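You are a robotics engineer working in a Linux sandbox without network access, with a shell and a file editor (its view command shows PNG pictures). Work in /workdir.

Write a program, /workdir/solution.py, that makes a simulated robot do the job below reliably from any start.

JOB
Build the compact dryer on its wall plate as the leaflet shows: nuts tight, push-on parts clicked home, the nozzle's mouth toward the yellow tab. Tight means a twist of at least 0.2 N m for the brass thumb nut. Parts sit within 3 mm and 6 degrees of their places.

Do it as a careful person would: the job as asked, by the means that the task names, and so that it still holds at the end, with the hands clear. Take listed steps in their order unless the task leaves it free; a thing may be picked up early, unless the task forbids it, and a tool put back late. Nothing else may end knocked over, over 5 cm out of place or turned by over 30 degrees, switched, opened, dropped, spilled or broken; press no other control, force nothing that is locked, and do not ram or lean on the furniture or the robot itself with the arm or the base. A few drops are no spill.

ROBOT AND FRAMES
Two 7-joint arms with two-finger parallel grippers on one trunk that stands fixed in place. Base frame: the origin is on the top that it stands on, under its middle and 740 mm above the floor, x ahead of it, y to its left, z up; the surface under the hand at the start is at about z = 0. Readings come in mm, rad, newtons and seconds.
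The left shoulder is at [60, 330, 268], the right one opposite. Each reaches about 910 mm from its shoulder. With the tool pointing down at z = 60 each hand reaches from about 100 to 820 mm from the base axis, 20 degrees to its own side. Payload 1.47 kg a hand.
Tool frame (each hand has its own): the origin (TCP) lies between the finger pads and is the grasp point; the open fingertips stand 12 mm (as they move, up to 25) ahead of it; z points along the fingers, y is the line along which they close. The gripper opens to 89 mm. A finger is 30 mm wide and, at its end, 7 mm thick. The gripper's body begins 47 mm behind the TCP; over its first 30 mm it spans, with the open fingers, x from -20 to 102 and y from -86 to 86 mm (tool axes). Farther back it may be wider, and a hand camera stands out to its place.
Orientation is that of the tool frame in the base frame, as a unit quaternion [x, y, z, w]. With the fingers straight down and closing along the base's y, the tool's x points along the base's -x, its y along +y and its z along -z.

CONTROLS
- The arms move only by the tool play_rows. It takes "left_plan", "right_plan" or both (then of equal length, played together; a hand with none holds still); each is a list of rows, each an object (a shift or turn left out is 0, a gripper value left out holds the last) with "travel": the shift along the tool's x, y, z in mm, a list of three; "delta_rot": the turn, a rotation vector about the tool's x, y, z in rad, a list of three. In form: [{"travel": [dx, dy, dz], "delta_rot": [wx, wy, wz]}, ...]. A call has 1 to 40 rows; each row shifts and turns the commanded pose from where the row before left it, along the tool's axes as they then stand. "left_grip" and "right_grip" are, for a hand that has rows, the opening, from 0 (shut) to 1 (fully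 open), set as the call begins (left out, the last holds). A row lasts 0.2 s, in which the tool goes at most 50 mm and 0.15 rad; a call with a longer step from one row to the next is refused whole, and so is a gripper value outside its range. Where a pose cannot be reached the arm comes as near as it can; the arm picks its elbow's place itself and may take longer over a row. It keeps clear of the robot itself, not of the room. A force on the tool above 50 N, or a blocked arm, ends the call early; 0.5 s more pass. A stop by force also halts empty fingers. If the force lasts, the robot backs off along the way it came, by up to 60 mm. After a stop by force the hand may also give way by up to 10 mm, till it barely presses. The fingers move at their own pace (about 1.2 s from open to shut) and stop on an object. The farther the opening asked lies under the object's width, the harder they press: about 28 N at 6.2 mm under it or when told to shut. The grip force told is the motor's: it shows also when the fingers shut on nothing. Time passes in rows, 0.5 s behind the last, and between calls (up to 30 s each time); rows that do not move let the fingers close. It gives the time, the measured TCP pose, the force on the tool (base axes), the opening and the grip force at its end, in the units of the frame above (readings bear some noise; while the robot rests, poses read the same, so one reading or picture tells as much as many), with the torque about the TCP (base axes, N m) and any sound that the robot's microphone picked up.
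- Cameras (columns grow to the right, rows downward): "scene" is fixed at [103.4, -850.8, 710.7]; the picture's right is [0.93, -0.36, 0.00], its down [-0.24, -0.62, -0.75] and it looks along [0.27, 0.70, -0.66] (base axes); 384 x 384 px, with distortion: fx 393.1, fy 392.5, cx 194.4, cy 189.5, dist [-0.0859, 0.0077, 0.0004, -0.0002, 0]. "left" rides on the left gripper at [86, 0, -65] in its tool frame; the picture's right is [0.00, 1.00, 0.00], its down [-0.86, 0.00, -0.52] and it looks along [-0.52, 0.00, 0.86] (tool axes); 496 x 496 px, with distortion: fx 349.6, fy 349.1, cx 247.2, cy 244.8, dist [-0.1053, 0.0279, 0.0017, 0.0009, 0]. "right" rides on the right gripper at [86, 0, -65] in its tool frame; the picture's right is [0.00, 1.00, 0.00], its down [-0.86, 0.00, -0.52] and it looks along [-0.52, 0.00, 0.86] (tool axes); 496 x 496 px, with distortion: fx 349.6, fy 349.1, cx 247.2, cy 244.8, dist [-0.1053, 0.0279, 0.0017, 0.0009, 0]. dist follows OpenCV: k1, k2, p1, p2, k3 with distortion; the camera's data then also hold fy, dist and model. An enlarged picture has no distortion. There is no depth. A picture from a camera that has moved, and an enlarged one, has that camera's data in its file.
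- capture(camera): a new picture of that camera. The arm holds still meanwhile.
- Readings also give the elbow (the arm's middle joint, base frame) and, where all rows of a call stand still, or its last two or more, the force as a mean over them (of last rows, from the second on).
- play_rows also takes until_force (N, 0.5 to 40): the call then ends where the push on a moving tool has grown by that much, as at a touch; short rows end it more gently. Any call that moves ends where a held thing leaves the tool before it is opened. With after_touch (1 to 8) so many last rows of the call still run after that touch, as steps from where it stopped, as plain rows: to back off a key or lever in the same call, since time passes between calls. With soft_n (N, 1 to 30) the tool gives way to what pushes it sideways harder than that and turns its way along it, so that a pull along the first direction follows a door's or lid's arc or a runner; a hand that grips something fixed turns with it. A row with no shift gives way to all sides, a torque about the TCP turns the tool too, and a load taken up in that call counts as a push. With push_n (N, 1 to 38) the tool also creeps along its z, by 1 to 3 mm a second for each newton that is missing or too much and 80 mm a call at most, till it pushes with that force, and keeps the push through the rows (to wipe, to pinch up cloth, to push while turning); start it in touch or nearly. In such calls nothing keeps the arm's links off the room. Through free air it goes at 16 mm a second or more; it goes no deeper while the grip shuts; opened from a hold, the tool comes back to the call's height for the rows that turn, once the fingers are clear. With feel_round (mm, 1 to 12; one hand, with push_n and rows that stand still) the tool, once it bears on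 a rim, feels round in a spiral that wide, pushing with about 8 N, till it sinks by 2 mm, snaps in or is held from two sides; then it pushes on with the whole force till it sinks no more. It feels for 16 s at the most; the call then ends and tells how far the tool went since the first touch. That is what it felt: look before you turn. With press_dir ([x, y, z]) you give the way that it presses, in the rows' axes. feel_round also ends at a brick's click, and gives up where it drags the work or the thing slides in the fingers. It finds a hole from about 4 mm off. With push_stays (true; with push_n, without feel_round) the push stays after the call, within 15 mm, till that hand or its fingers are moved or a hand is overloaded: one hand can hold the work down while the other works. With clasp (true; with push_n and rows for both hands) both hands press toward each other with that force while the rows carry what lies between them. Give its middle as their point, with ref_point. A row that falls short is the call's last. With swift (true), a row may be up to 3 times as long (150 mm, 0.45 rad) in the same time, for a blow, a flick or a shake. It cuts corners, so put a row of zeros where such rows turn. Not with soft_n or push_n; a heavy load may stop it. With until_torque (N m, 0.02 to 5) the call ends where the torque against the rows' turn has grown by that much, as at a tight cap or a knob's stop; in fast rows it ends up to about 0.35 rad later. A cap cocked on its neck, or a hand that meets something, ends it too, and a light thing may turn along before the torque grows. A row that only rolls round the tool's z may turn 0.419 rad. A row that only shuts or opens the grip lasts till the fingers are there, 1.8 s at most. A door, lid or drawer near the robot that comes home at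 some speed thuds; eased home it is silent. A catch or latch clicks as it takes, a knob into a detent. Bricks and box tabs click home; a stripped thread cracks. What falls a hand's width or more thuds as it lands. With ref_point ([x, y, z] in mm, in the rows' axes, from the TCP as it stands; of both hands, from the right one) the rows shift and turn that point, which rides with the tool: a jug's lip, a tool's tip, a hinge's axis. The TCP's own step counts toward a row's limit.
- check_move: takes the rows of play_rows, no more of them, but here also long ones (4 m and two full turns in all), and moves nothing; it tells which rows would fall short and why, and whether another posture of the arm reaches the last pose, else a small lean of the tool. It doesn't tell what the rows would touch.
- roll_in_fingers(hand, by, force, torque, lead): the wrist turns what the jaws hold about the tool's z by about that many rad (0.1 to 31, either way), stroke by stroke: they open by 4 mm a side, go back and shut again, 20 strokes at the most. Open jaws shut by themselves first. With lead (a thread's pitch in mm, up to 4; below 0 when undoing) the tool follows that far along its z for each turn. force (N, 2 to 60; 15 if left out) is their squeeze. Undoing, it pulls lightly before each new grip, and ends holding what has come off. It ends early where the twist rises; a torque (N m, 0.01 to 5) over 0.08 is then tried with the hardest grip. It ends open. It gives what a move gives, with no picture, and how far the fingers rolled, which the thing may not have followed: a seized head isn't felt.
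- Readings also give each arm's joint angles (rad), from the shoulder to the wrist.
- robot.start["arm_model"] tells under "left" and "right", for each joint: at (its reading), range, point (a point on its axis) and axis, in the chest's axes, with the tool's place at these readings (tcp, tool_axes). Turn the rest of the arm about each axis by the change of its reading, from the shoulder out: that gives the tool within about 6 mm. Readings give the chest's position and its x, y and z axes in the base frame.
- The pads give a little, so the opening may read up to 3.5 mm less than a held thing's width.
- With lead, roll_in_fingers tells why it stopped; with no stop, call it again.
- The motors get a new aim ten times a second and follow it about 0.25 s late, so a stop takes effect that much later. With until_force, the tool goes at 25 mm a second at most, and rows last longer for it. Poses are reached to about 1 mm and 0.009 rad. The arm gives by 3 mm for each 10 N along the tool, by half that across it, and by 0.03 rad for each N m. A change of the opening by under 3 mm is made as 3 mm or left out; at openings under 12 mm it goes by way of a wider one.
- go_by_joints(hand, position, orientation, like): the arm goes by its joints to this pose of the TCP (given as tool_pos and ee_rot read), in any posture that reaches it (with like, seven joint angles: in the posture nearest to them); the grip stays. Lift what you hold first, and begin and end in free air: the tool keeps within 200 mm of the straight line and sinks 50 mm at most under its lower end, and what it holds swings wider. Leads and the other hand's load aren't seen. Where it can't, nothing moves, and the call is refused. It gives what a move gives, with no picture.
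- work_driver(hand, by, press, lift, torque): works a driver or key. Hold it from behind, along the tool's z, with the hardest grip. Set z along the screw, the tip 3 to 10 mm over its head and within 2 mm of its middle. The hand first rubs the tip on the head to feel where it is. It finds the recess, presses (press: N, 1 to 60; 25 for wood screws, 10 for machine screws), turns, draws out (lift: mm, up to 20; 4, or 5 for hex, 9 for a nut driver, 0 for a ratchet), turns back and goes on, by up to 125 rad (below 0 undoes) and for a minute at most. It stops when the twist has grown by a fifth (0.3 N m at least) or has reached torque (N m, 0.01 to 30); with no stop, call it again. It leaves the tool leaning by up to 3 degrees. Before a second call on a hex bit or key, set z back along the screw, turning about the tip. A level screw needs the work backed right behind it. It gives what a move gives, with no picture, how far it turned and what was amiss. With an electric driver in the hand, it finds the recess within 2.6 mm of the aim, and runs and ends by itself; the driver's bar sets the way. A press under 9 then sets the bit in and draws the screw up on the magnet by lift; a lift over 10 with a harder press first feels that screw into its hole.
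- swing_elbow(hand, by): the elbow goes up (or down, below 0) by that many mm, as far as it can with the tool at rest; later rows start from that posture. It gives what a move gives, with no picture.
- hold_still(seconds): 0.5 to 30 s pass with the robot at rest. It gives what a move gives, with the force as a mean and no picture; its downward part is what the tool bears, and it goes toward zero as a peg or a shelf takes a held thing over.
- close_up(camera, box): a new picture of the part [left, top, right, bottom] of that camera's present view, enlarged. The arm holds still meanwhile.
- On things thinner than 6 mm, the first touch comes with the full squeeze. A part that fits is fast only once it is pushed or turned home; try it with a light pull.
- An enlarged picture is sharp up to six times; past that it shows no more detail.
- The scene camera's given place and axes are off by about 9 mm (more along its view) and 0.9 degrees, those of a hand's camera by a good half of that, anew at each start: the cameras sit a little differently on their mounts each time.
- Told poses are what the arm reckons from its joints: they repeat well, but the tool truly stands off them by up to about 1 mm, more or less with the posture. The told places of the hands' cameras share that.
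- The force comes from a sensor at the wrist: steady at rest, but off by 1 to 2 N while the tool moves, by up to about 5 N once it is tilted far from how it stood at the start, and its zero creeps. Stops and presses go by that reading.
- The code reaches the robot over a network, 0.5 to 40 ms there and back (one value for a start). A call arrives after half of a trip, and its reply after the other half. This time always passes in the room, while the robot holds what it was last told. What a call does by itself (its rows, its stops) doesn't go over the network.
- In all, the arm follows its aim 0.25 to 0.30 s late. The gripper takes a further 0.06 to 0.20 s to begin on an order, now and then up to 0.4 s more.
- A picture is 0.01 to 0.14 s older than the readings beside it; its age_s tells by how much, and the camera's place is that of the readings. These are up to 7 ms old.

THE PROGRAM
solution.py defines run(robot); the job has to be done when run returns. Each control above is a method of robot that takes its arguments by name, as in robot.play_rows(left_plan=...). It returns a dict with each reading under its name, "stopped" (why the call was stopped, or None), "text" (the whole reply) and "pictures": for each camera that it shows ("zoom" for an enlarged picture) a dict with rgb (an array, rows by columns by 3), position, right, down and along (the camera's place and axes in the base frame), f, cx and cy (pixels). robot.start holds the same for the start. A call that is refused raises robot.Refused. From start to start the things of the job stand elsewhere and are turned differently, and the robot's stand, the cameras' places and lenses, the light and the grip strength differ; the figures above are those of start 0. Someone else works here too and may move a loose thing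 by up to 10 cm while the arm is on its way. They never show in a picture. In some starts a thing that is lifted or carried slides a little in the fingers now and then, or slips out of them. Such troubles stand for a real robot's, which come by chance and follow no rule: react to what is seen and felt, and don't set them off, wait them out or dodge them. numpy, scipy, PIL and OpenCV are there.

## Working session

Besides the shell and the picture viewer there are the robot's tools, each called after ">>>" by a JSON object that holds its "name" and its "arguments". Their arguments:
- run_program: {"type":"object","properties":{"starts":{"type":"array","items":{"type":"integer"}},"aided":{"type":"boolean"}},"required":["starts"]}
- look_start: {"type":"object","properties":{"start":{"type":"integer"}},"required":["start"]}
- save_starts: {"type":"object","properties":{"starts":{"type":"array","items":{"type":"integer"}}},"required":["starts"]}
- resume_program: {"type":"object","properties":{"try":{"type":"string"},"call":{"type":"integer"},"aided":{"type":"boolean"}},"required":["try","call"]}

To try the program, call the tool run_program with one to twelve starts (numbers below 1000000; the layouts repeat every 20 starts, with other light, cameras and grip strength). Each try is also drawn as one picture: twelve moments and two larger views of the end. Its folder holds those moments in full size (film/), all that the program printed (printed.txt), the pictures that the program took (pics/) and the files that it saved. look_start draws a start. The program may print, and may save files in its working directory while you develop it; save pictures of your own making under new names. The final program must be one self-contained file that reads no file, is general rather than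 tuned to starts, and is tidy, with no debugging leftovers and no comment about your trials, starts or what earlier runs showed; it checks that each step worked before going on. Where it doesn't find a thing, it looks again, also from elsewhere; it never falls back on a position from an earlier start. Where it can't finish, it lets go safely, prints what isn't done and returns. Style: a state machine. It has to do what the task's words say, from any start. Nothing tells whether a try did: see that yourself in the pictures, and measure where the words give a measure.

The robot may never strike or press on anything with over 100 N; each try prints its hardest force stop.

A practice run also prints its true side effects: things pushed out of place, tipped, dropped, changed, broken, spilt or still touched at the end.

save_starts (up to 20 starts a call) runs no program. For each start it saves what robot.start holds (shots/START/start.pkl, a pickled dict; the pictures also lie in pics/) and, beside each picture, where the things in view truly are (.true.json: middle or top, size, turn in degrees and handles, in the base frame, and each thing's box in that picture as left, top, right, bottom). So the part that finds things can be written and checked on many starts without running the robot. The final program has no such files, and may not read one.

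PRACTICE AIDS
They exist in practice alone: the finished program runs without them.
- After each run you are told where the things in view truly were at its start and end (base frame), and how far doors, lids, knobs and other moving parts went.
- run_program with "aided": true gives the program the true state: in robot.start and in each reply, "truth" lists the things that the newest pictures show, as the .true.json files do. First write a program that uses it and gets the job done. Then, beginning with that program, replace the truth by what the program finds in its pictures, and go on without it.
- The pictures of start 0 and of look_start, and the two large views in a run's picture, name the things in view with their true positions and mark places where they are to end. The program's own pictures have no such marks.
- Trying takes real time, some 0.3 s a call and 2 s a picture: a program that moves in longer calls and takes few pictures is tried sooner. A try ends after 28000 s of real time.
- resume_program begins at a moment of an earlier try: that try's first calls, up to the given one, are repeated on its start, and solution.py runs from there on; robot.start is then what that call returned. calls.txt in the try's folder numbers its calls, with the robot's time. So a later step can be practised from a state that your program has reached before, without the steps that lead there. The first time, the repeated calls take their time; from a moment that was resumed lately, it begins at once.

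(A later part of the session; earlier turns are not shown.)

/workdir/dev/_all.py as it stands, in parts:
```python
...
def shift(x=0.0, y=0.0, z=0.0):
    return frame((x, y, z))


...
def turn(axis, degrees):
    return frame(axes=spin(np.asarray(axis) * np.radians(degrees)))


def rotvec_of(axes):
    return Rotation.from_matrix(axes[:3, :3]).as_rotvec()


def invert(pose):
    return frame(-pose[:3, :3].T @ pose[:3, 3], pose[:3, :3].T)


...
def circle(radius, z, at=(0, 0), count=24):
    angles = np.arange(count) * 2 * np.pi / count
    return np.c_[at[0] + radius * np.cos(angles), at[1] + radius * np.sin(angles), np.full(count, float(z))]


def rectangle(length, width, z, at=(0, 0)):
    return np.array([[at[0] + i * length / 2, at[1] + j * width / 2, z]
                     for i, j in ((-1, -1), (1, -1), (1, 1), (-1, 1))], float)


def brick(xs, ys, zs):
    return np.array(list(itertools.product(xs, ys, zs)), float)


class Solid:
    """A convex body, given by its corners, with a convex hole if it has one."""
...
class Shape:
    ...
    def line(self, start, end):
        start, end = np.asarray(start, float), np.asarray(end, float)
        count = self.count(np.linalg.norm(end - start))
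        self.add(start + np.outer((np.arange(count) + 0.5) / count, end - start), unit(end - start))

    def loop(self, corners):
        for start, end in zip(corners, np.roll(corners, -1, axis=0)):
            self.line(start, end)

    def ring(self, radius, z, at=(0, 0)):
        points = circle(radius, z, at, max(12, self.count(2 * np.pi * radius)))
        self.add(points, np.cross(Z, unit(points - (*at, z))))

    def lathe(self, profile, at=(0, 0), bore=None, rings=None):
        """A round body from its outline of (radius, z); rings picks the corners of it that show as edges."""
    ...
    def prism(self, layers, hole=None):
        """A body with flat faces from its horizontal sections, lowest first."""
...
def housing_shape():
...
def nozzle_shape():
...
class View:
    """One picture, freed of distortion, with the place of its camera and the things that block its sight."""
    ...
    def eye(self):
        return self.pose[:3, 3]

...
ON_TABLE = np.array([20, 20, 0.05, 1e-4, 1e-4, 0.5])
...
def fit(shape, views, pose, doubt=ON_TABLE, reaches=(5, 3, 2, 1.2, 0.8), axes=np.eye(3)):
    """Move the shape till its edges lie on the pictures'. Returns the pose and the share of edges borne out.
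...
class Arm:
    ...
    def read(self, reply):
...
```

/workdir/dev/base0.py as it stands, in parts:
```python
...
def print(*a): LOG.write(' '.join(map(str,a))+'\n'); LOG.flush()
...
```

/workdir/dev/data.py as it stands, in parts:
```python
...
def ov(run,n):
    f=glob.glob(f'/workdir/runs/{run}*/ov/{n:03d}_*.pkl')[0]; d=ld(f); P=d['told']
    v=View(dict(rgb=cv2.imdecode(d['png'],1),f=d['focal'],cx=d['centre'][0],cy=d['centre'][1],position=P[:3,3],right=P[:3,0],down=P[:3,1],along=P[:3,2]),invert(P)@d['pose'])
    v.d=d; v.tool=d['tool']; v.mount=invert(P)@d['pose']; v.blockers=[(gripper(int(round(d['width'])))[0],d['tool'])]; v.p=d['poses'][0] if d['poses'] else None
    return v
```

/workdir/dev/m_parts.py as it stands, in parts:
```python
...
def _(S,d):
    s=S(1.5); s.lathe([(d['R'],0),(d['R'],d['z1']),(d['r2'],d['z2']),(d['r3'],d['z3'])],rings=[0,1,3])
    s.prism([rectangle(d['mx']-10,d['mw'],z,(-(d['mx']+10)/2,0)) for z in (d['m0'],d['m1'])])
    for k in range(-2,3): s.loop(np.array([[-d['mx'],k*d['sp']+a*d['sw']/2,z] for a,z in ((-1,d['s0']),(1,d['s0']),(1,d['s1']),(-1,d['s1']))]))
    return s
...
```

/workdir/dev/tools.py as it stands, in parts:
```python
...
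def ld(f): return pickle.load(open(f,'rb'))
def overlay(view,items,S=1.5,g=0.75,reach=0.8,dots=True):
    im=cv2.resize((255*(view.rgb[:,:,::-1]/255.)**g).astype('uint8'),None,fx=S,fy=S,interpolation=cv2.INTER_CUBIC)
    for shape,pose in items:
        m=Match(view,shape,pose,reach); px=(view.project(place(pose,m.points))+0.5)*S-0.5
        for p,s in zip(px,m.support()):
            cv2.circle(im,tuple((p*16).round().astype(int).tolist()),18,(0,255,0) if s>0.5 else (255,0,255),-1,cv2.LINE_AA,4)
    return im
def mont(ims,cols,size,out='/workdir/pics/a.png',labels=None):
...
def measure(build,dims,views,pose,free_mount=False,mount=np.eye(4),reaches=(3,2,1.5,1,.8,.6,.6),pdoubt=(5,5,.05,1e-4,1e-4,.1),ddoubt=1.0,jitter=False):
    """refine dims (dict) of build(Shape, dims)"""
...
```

View /workdir/pics/a.png

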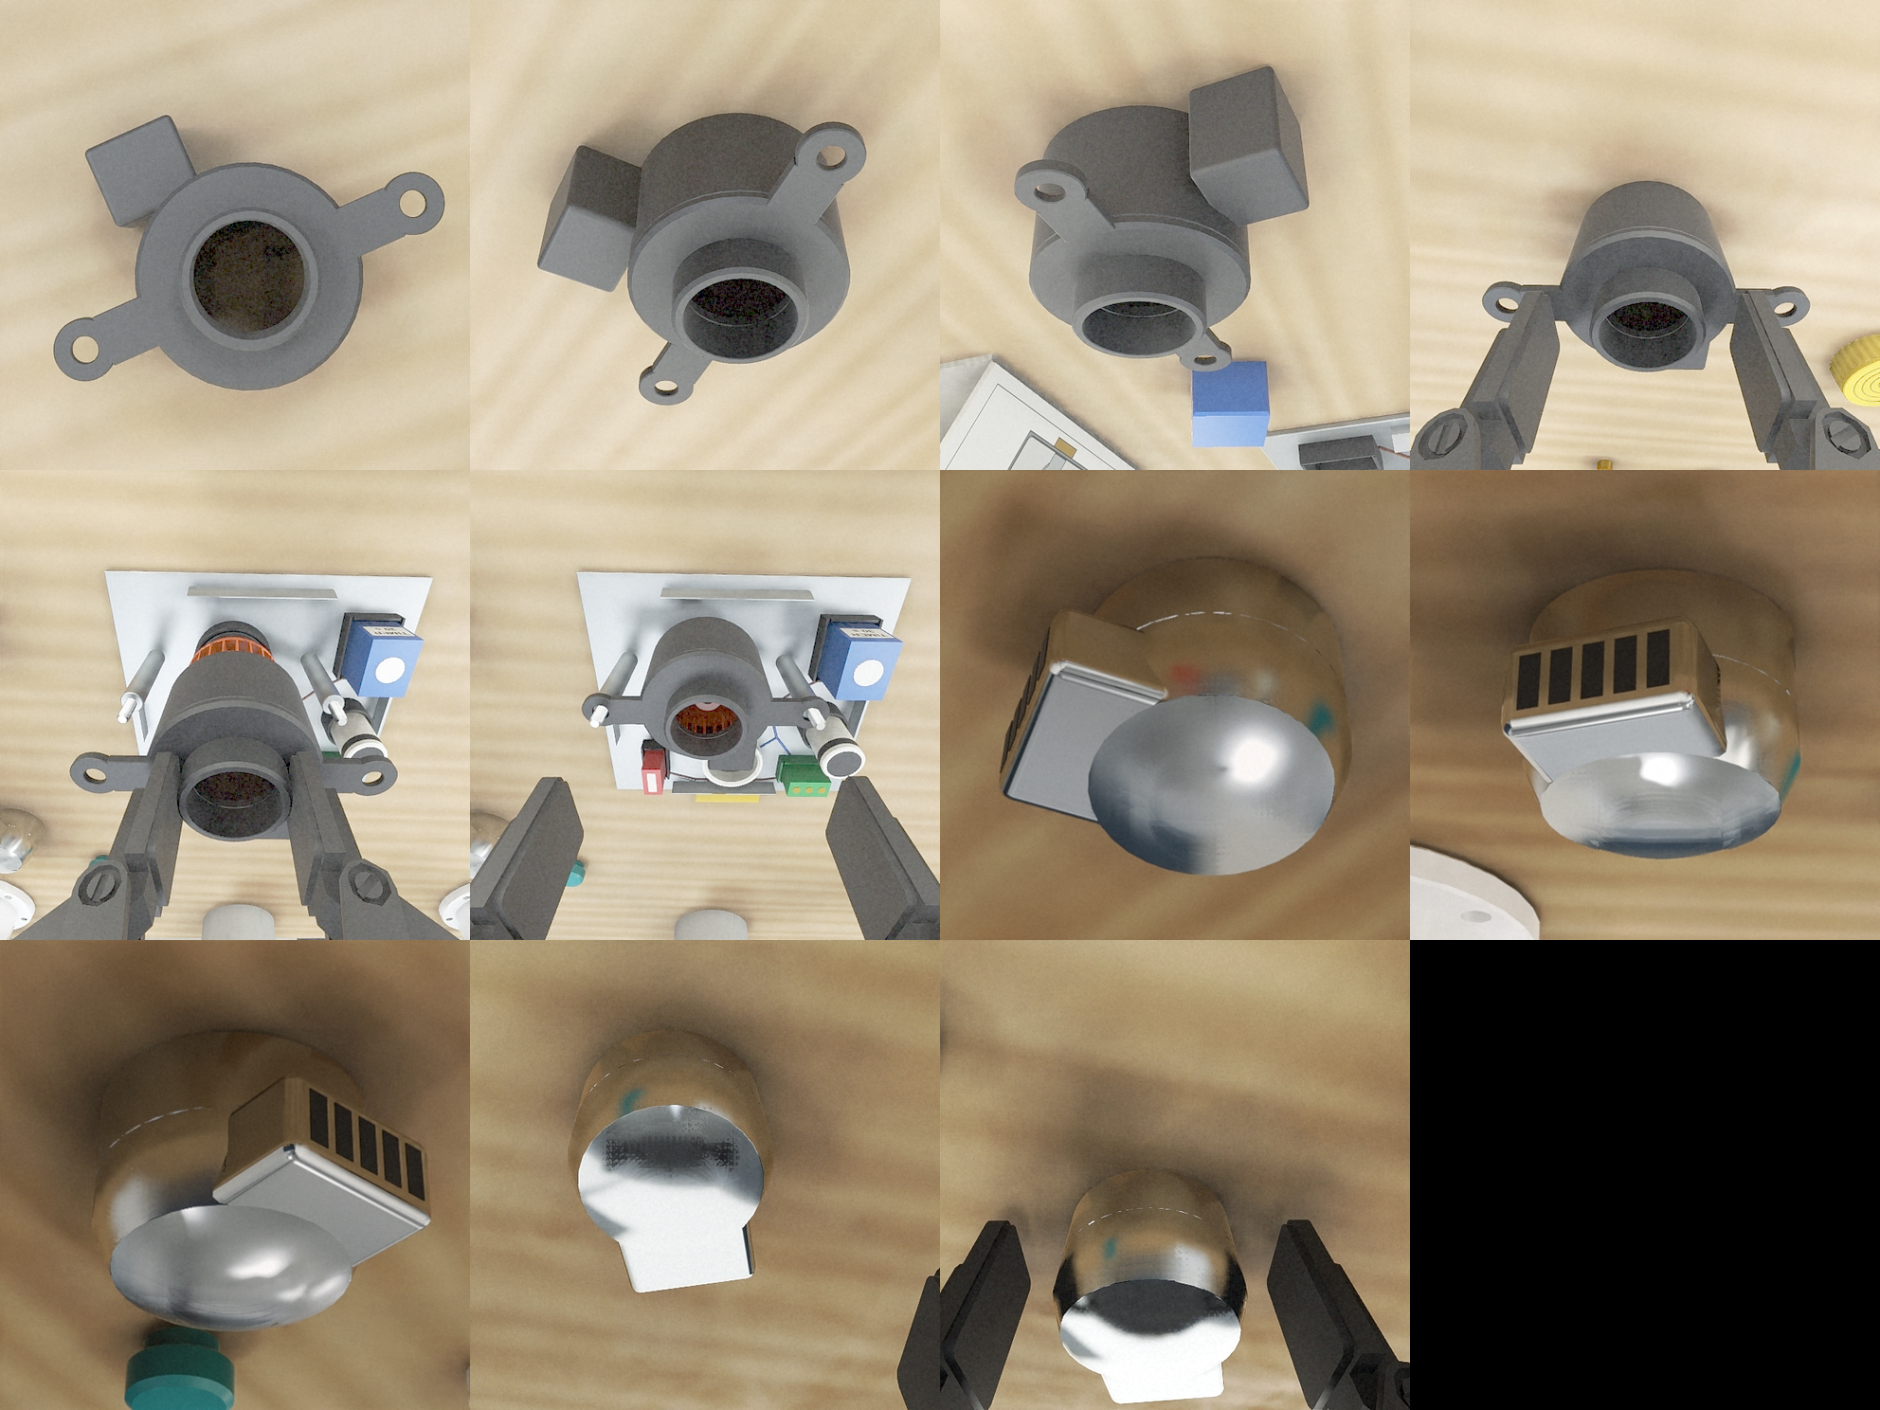

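```bash
cd /workdir; cat > dev/m_hn.py <<'EOF'
exec(open('/workdir/dev/data.py').read())
cal=ld('/workdir/dev/cal0.pkl')
def old(name,h):
    o=[]
    for f in sorted(glob.glob(f'/workdir/runs/005_start0/{name}?.pkl')):
        v=View(ld(f)['pic'],ov('017',16 if h=='right' else 77).mount); o.append(v)
    return o
print(ov('017',16).mount[:3,3],ov('017',77).mount[:3,3],cal['left'][0][:3,3],cal['right'][0][:3,3])
def hb(S,d):
    s=S(1.2)
    s.lathe([(d['R'],0),(d['R'],d['H0'])],rings=[0]); s.solids.append(Solid(np.vstack([circle(33,z) for z in (40,45.6)])))
    s.ring(d['R2'],d['H1'])
    s.lathe([(d['cR'],46),(d['cR'],d['t1'])],bore=16.8,rings=[0,1]); s.ring(d['cr'],d['t2'])
    for k in (-1,1):
        s.lathe([(d['er'],d['e0']),(d['er'],d['e1'])],(0,k*d['e']),bore=3.8); s.ring(d['hole'],d['e1'],(0,k*d['e'])); s.ring(d['hole'],d['e0'],(0,k*d['e']))
        s.solids.append(Solid(brick((-7.5,7.5),(30*k,49*k),(42.5,46))))
        for j in (-1,1):
            for z in (d['a0'],d['a1']): s.line((j*d['ew'],k*35,z),(j*d['ew'],k*48,z))
    s.prism([rectangle(d['ox']-29,d['ow'],z,(-(d['ox']+29)/2,d['oy'])) for z in (d['oz0'],d['oz1'])]); return s
def nb(S,d):
    s=S(1.0); s.lathe([(d['R'],0),(d['R'],d['z1']),(d['r2'],26),(d['r3'],d['z3']),(12,41),(1,42)],rings=[0,1,3])
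    s.solids.append(Solid(brick((-36,-10),(-16,16),(21,35.5))))
    for k in (-1,1):
        s.line((-35,k*d['mw'],d['m1']),(-18,k*d['mw'],d['m1']))
    s.line((-d['mx'],-15,d['m1']),(-d['mx'],15,d['m1']))
    s.line((-d['mx2'],-15,d['m0']),(-d['mx2'],15,d['m0']))
    for k in range(-2,3): s.loop(np.array([[-d['sx'],k*d['sp']+a*d['sw']/2,z] for a,z in ((-1,d['s0']),(1,d['s0']),(1,d['s1']),(-1,d['s1']))]))
    return s
ims=[]
for build,D,V0,P0,ns,model in ((hb,dict(R=34,H0=44,R2=33.6,H1=45.3,cR=20.4,t1=59.3,cr=17,t2=60,er=9.2,e0=42.5,e1=46,e=54,hole=4,ew=7.5,a0=42.5,a1=46,ox=57.5,ow=29.5,oy=-16,oz0=2.5,oz1=31.5),old('housing','right'),shift(428.3,-353.6)@turn(Z,3.6),(15,16),housing_shape()),
   (nb,dict(R=27,z1=17.4,r2=26,r3=23,z3=36.8,mw=16.3,m1=36.5,mx=36.3,mx2=36.6,m0=20.6,sx=37.2,sp=6,sw=4.2,s0=21.8,s1=35),old('nozzle','left'),shift(214,234)@turn(Z,199)@shift(5),(87,88),nozzle_shape())):
    sh=build(Shape,D); V=[]
    P0,a=fit(sh,V0,P0,ON_TABLE,(4,3,2,1.2,.8)); print(a,P0[:3,3])
    for v in V0: v.p=P0
    for v in V0+[ov('017',n) for n in ns]:
        P,a=fit(sh,[v],v.p,np.array([1,1,.3,.001,.001,.02]),(2,1.2,.8)); print(a,(P-v.p)[:3,3],np.degrees(rotvec_of(P@invert(v.p))))
        v.told=invert(P)@v.pose; v.pose=v.told; v.blockers=[(b,invert(P)@p) for b,p in v.blockers]; V.append(v)
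    sh,P,M=measure(build,D,V,np.eye(4),reaches=(1.5,1.2,1,.8,.6,.6),pdoubt=(3,3,.1,.001,.001,.01),jitter=0.3,ddoubt=.5)
    for v in V[:2]+V[-1:]: ims.append(overlay(v,[(sh,P)],S=2,g=0.5))
mont(ims,3,620)
EOF
python3 dev/m_hn.py
```

```text
[-0.44 -1.32  3.38] [ 0.4  -0.82 -2.35] [ 0.2 -0.7  1. ] [ 0.52 -1.16  6.65]
0.4936765289489942 [ 427.88 -353.92    0.16]
0.5173624290176976 [ 0.38 -0.24 -0.18] [-0.06 -0.01  0.34]
0.5968263511618768 [-0.29  0.82  0.86] [ 0.08 -0.12  0.29]
0.5526676061258169 [-0.49 -0.44  0.54] [ 0.05 -0.1   0.19]
0.676921659786634 [ 0.09 -0.06  1.28] [ 0.01 -0.01 -0.82]
0.6872786474659578 [-0.17  0.01 -0.06] [ 0.02 -0.02 -0.41]Traceback (most recent call last):
  File "/workdir/dev/m_hn.py", line 38, in <module>
    sh,P,M=measure(build,D,V,np.eye(4),reaches=(1.5,1.2,1,.8,.6,.6),pdoubt=(3,3,.1,.001,.001,.01),jitter=0.3,ddoubt=.5)
           ~~~~~~~^^^^^^^^^^^^^^^^^^^^^^^^^^^^^^^^^^^^^^^^^^^^^^^^^^^^^^^^^^^^^^^^^^^^^^^^^^^^^^^^^^^^^^^^^^^^^^^^^^^^^
  File "<string>", line 60, in measure
  File "/workdir/dev/_all.py", line 550, in solve
    slopes = np.array([(misses(values + 1e-4 * step) - now) / 1e-4 for step in np.diag(doubt)]).T
                        ~~~~~~^^^^^^^^^^^^^^^^^^^^^^
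  File "<string>", line 56, in misses
  File "<string>", line 52, in setup
  File "<string>", line 45, in shape_of
  File "/workdir/dev/m_hn.py", line 19, in hb
    s.prism([rectangle(d['ox']-29,d['ow'],z,(-(d['ox']+29)/2,d['oy'])) for z in (d['oz0'],d['oz1'])]); return s
    ~~~~~~~^^^^^^^^^^^^^^^^^^^^^^^^^^^^^^^^^^^^^^^^^^^^^^^^^^^^^^^^^^^^^^^^^^^^^^^^^^^^^^^^^^^^^^^^^^
  File "/workdir/dev/_all.py", line 175, in prism
    self.line(start, end)
    ~~~~~~~~~^^^^^^^^^^^^
  File "/workdir/dev/_all.py", line 143, in line
    count = self.count(np.linalg.norm(end - start))
  File "<string>", line 26, in count
IndexError: list index out of range
```

View /workdir/pics/a.png

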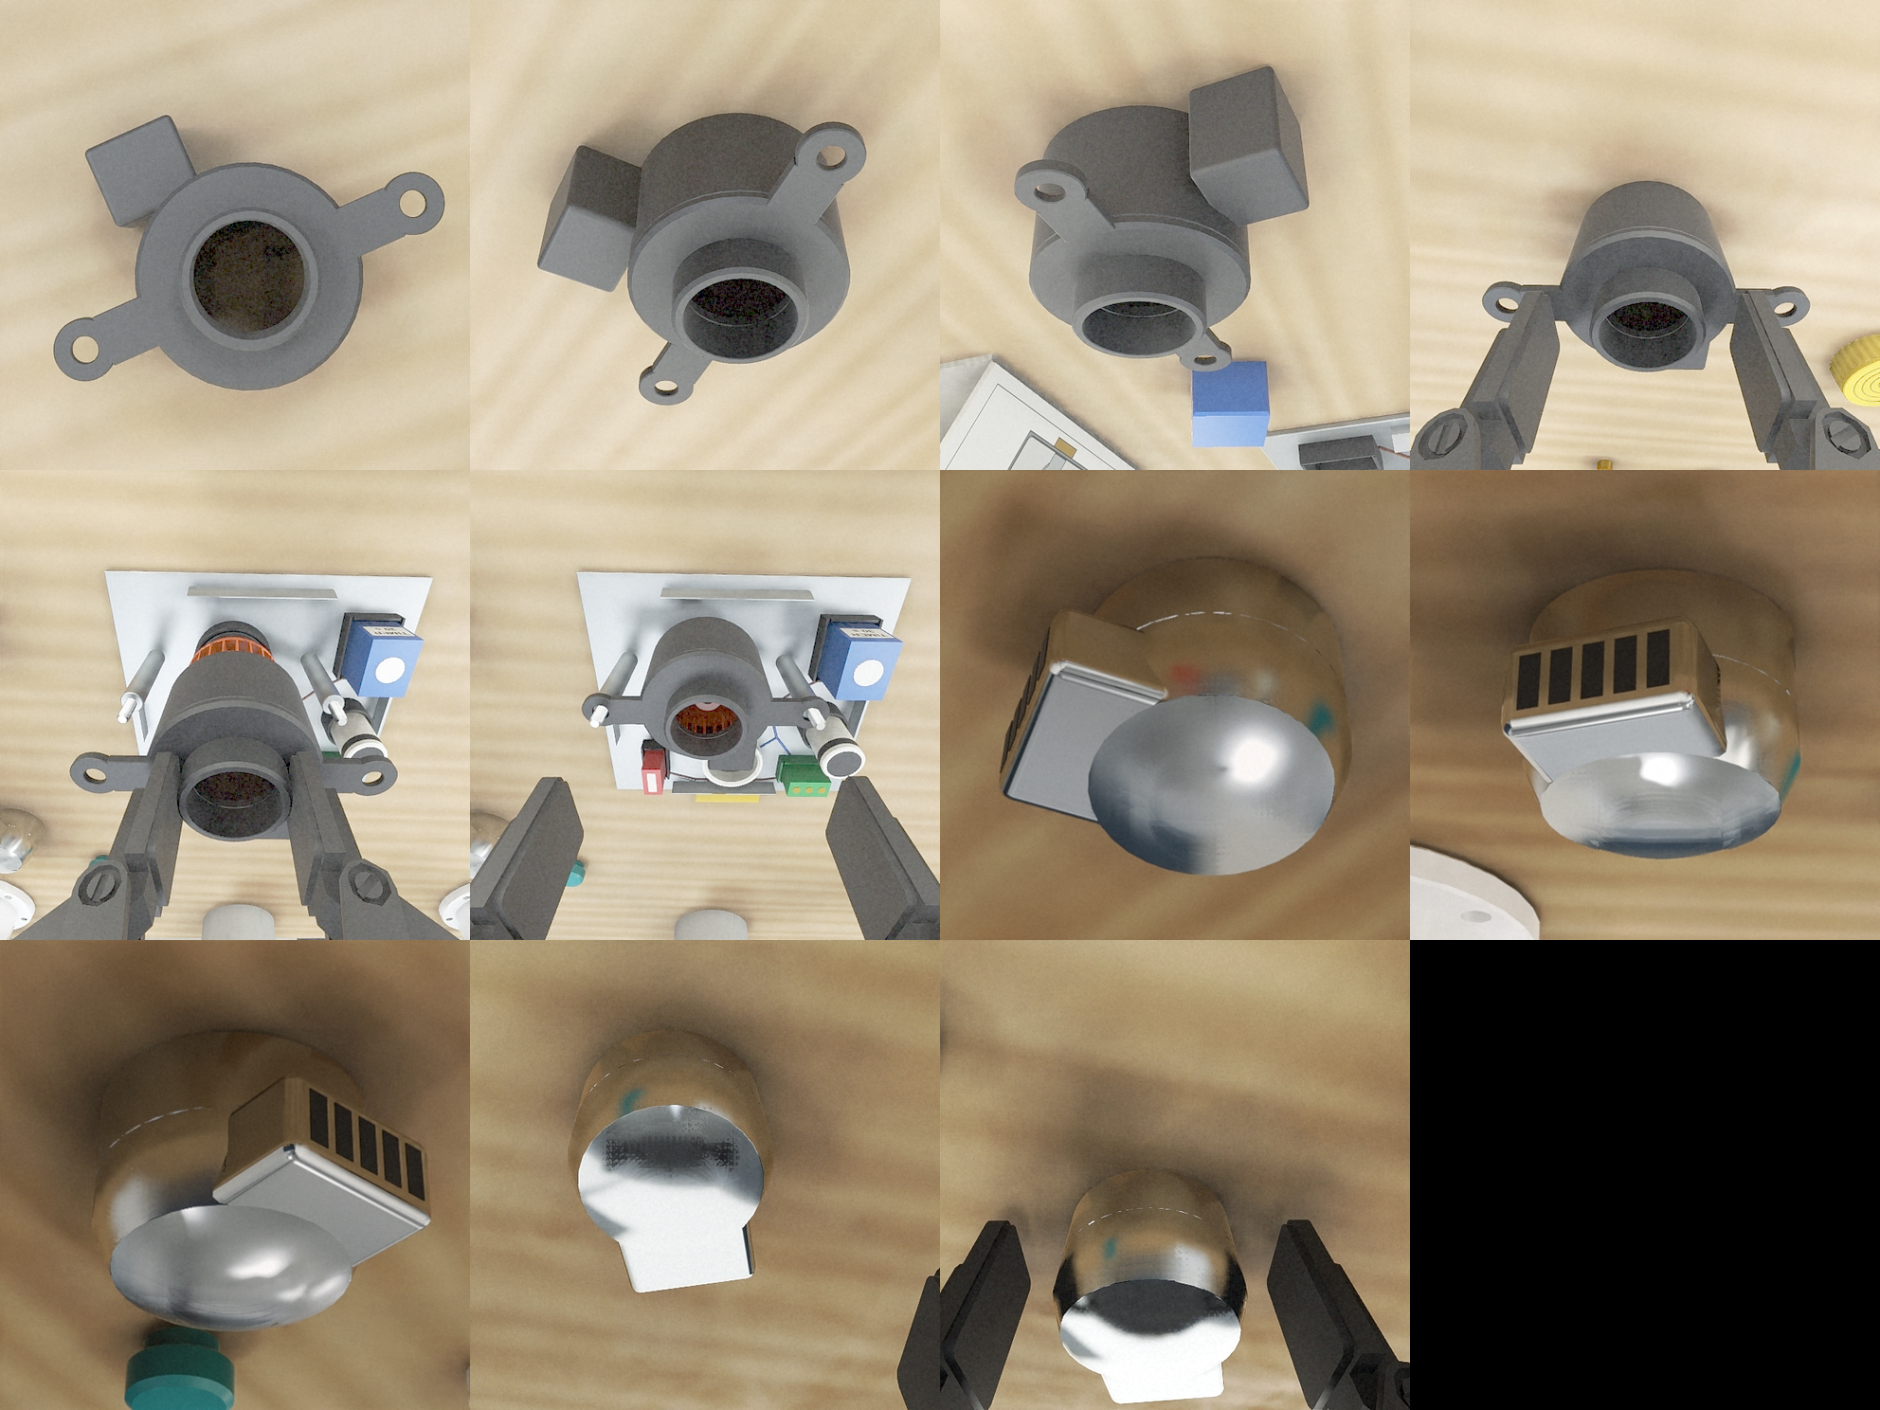

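```bash
cd /workdir; sed -i "s/s.lathe(\[(d\['er'\],d\['e0'\]),(d\['er'\],d\['e1'\])\],(0,k\*d\['e'\]),bore=3.8);/s.lathe([(9,42.8),(9,45.8)],(0,k*54),bore=3.8,rings=[]); s.ring(d['er'],d['e0'],(0,k*d['e'])); s.ring(d['er'],d['e1'],(0,k*d['e']));/" dev/m_hn.py; python3 dev/m_hn.py
```

```text
[-0.44 -1.32  3.38] [ 0.4  -0.82 -2.35] [ 0.2 -0.7  1. ] [ 0.52 -1.16  6.65]
0.4928665812879604 [ 427.88 -353.92    0.16]
0.5113487725787246 [ 0.35 -0.24 -0.12] [-0.06 -0.    0.34]
0.5976248516926 [-0.29  0.83  0.87] [ 0.08 -0.12  0.29]
0.5530733075618206 [-0.5  -0.44  0.54] [ 0.05 -0.1   0.19]
0.6771230326512111 [ 0.09 -0.06  1.28] [ 0.01 -0.01 -0.82]
0.6871927054720607 [-0.17  0.01 -0.06] [ 0.02 -0.02 -0.41]
dims {'R': 34.42, 'H0': 44.0, 'R2': 34.46, 'H1': 44.33, 'cR': 20.5, 't1': 58.7, 'cr': 17.02, 't2': 59.68, 'er': 9.47, 'e0': 42.21, 'e1': 45.52, 'e': 54.07, 'hole': 4.78, 'ew': 7.92, 'a0': 42.08, 'a1': 45.88, 'ox': 57.07, 'ow': 29.92, 'oy': -16.85, 'oz0': 1.5, 'oz1': 32.55}
pose [-0.25  0.06  0.06] -0.18 agree 0.835
jit [-0.4  -0.32 -0.73 -0.26  0.16 -0.21 -0.02  0.06 -0.38  0.3   0.02  0.61  0.38  0.08  0.15]
0.6570657773853654 [209.84 232.16   0.16]
0.743111805423807 [-0.08 -0.16  0.8 ] [-0.03  0.04 -0.67]
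0.7449791028231021 [ 0.22  0.03 -0.08] [-0.04  0.01  0.  ]
0.6993095120965553 [0.12 0.34 0.39] [ 0.03 -0.01 -0.19]
0.5730315945102928 [-0.35  0.01  0.66] [ 0.    0.05 -1.24]
0.5929906198141836 [ 0.04  0.01 -0.07] [0.01 0.01 1.04]
dims {'R': 27.08, 'z1': 17.37, 'r2': 25.87, 'r3': 22.97, 'z3': 36.8, 'mw': 16.36, 'm1': 36.27, 'mx': 35.97, 'mx2': 37.08, 'm0': 20.42, 'sx': 37.33, 'sp': 6.01, 'sw': 4.18, 's0': 21.67, 's1': 34.86}
pose [ 0.06 -0.04  0.04] 0.01 agree 0.71
jit [ 0.01  0.05  0.02 -0.16  0.02  0.09  0.04 -0.04  0.03 -0.06  0.02 -0.48  0.17 -0.05 -0.01]
```

View /workdir/pics/a.png

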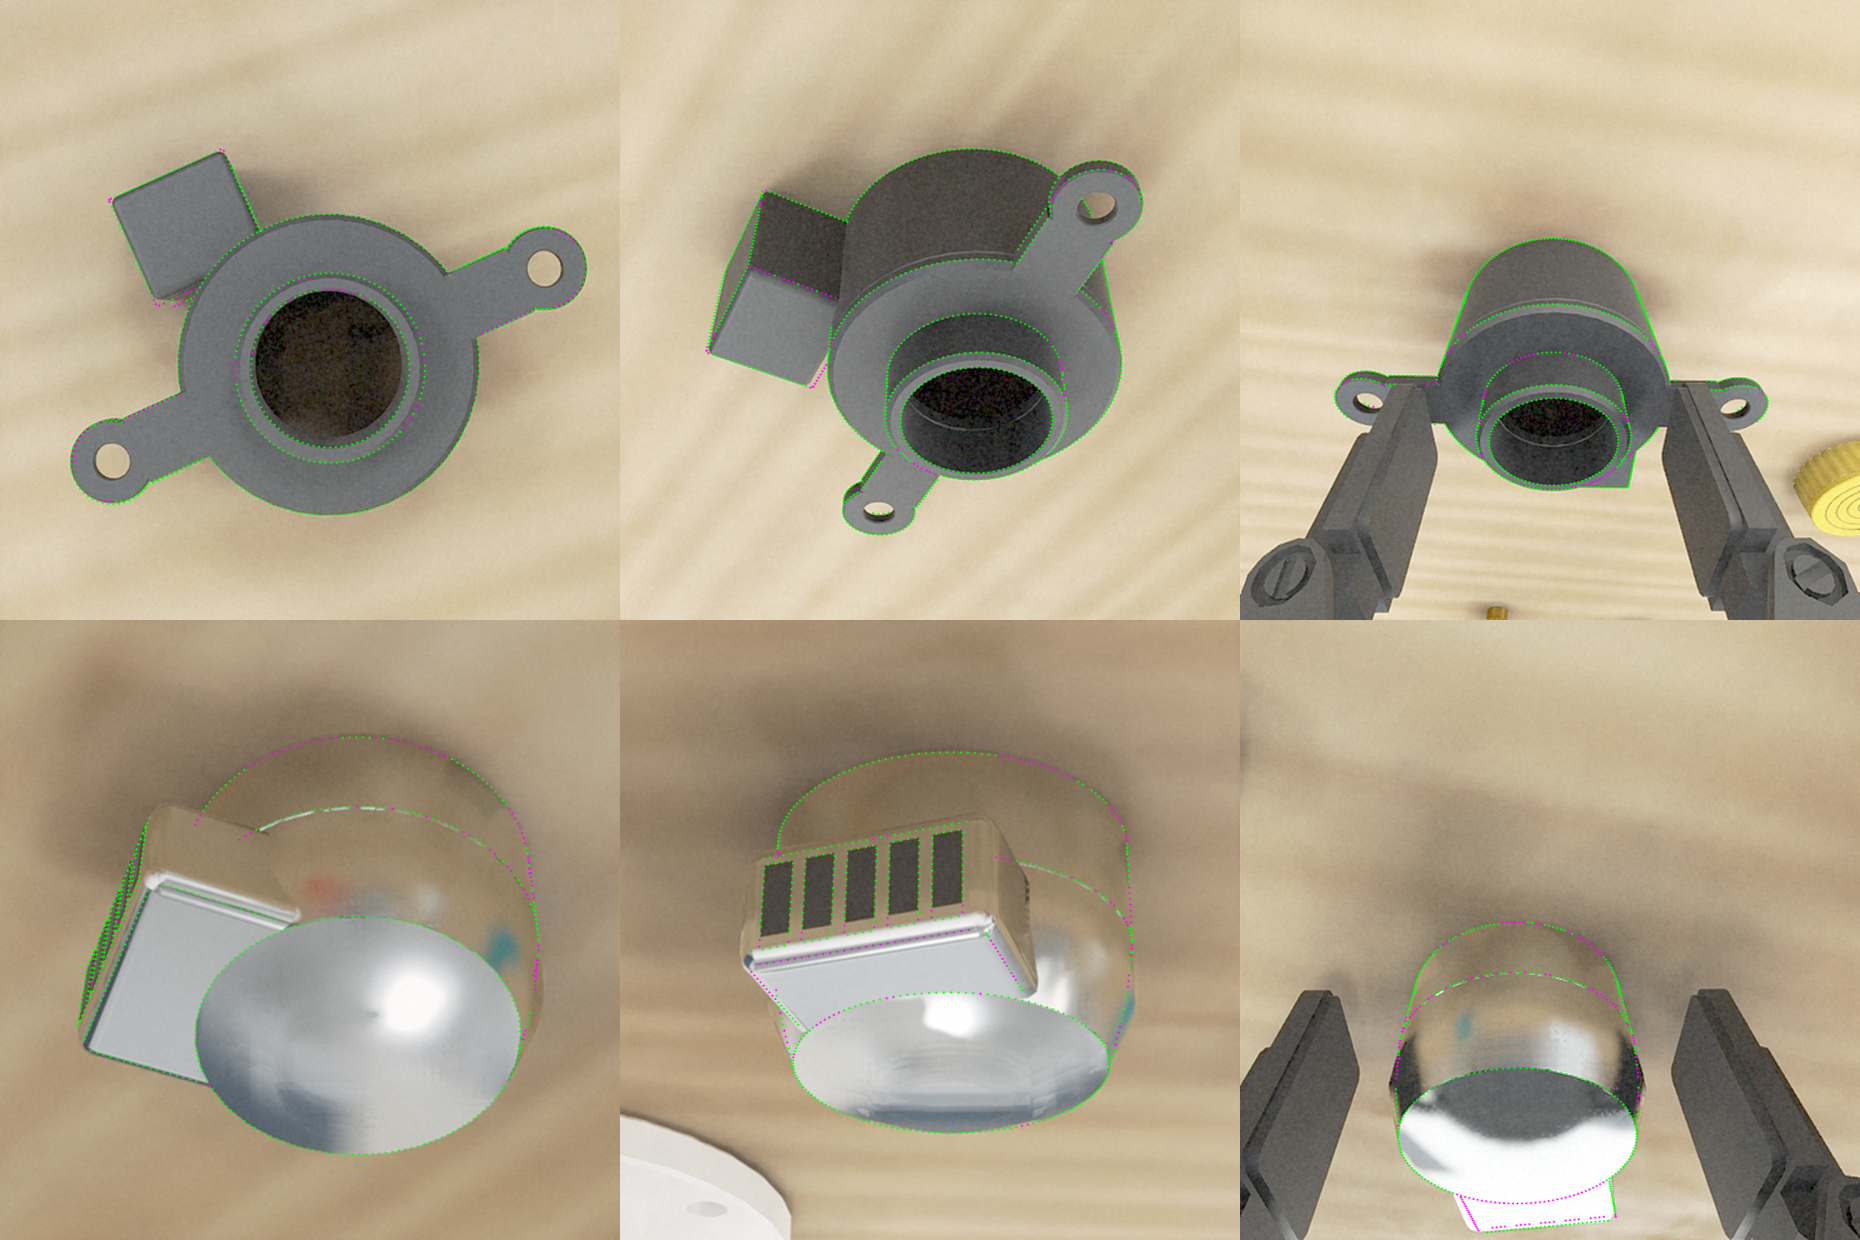

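```bash
cd /workdir; python3 - <<'EOF'
s=open('dev/m_hn.py').read()
s=s.replace("bore=3.8","bore=4.5").replace("R=34,H0=44,R2=33.6,H1=45.3,cR=20.4,t1=59.3,cr=17,t2=60,er=9.2,e0=42.5,e1=46,e=54,hole=4,ew=7.5,a0=42.5,a1=46,ox=57.5,ow=29.5,oy=-16,oz0=2.5,oz1=31.5","R=34.4,H0=44,R2=34.4,H1=44.6,cR=20.5,t1=58.9,cr=17,t2=60,er=9.5,e0=42.3,e1=46,e=54,hole=4.2,ew=8,a0=42.3,a1=46,ox=57.1,ow=29.2,oy=-17.2,oz0=2,oz1=32.3")
s=s.replace("(d['r2'],26)","(d['r2'],d['z2'])").replace("r2=26,r3=23,z3=36.8,mw=16.3,m1=36.5,mx=36.3","r2=27,z2=26,r3=23,z3=36.8,mw=17.3,m1=36,mx=36.6").replace("brick((-36,-10),(-16,16),(21,35.5))","brick((-36.4,-10),(-17,17),(20.5,35.8))")
open('dev/m_hn.py','w').write(s)
EOF
python3 dev/m_hn.py | grep -A1 dims
```

```text
dims {'R': 34.46, 'H0': 44.0, 'R2': 34.47, 'H1': 44.32, 'cR': 20.51, 't1': 58.72, 'cr': 17.05, 't2': 59.72, 'er': 9.49, 'e0': 42.26, 'e1': 45.59, 'e': 54.09, 'hole': 4.12, 'ew': 7.96, 'a0': 42.13, 'a1': 45.91, 'ox': 56.98, 'ow': 29.75, 'oy': -17.05, 'oz0': 0.92, 'oz1': 32.46}
pose [0.   0.01 0.05] -0.01 agree 0.833
--
dims {'R': 27.07, 'z1': 17.36, 'r2': 26.86, 'z2': 25.65, 'r3': 22.96, 'z3': 36.8, 'mw': 17.14, 'm1': 35.94, 'mx': 36.35, 'mx2': 37.27, 'm0': 21.61, 'sx': 37.35, 'sp': 6.01, 'sw': 4.18, 's0': 21.69, 's1': 34.85}
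pose [ 0.06 -0.02  0.03] -0.03 agree 0.738
```

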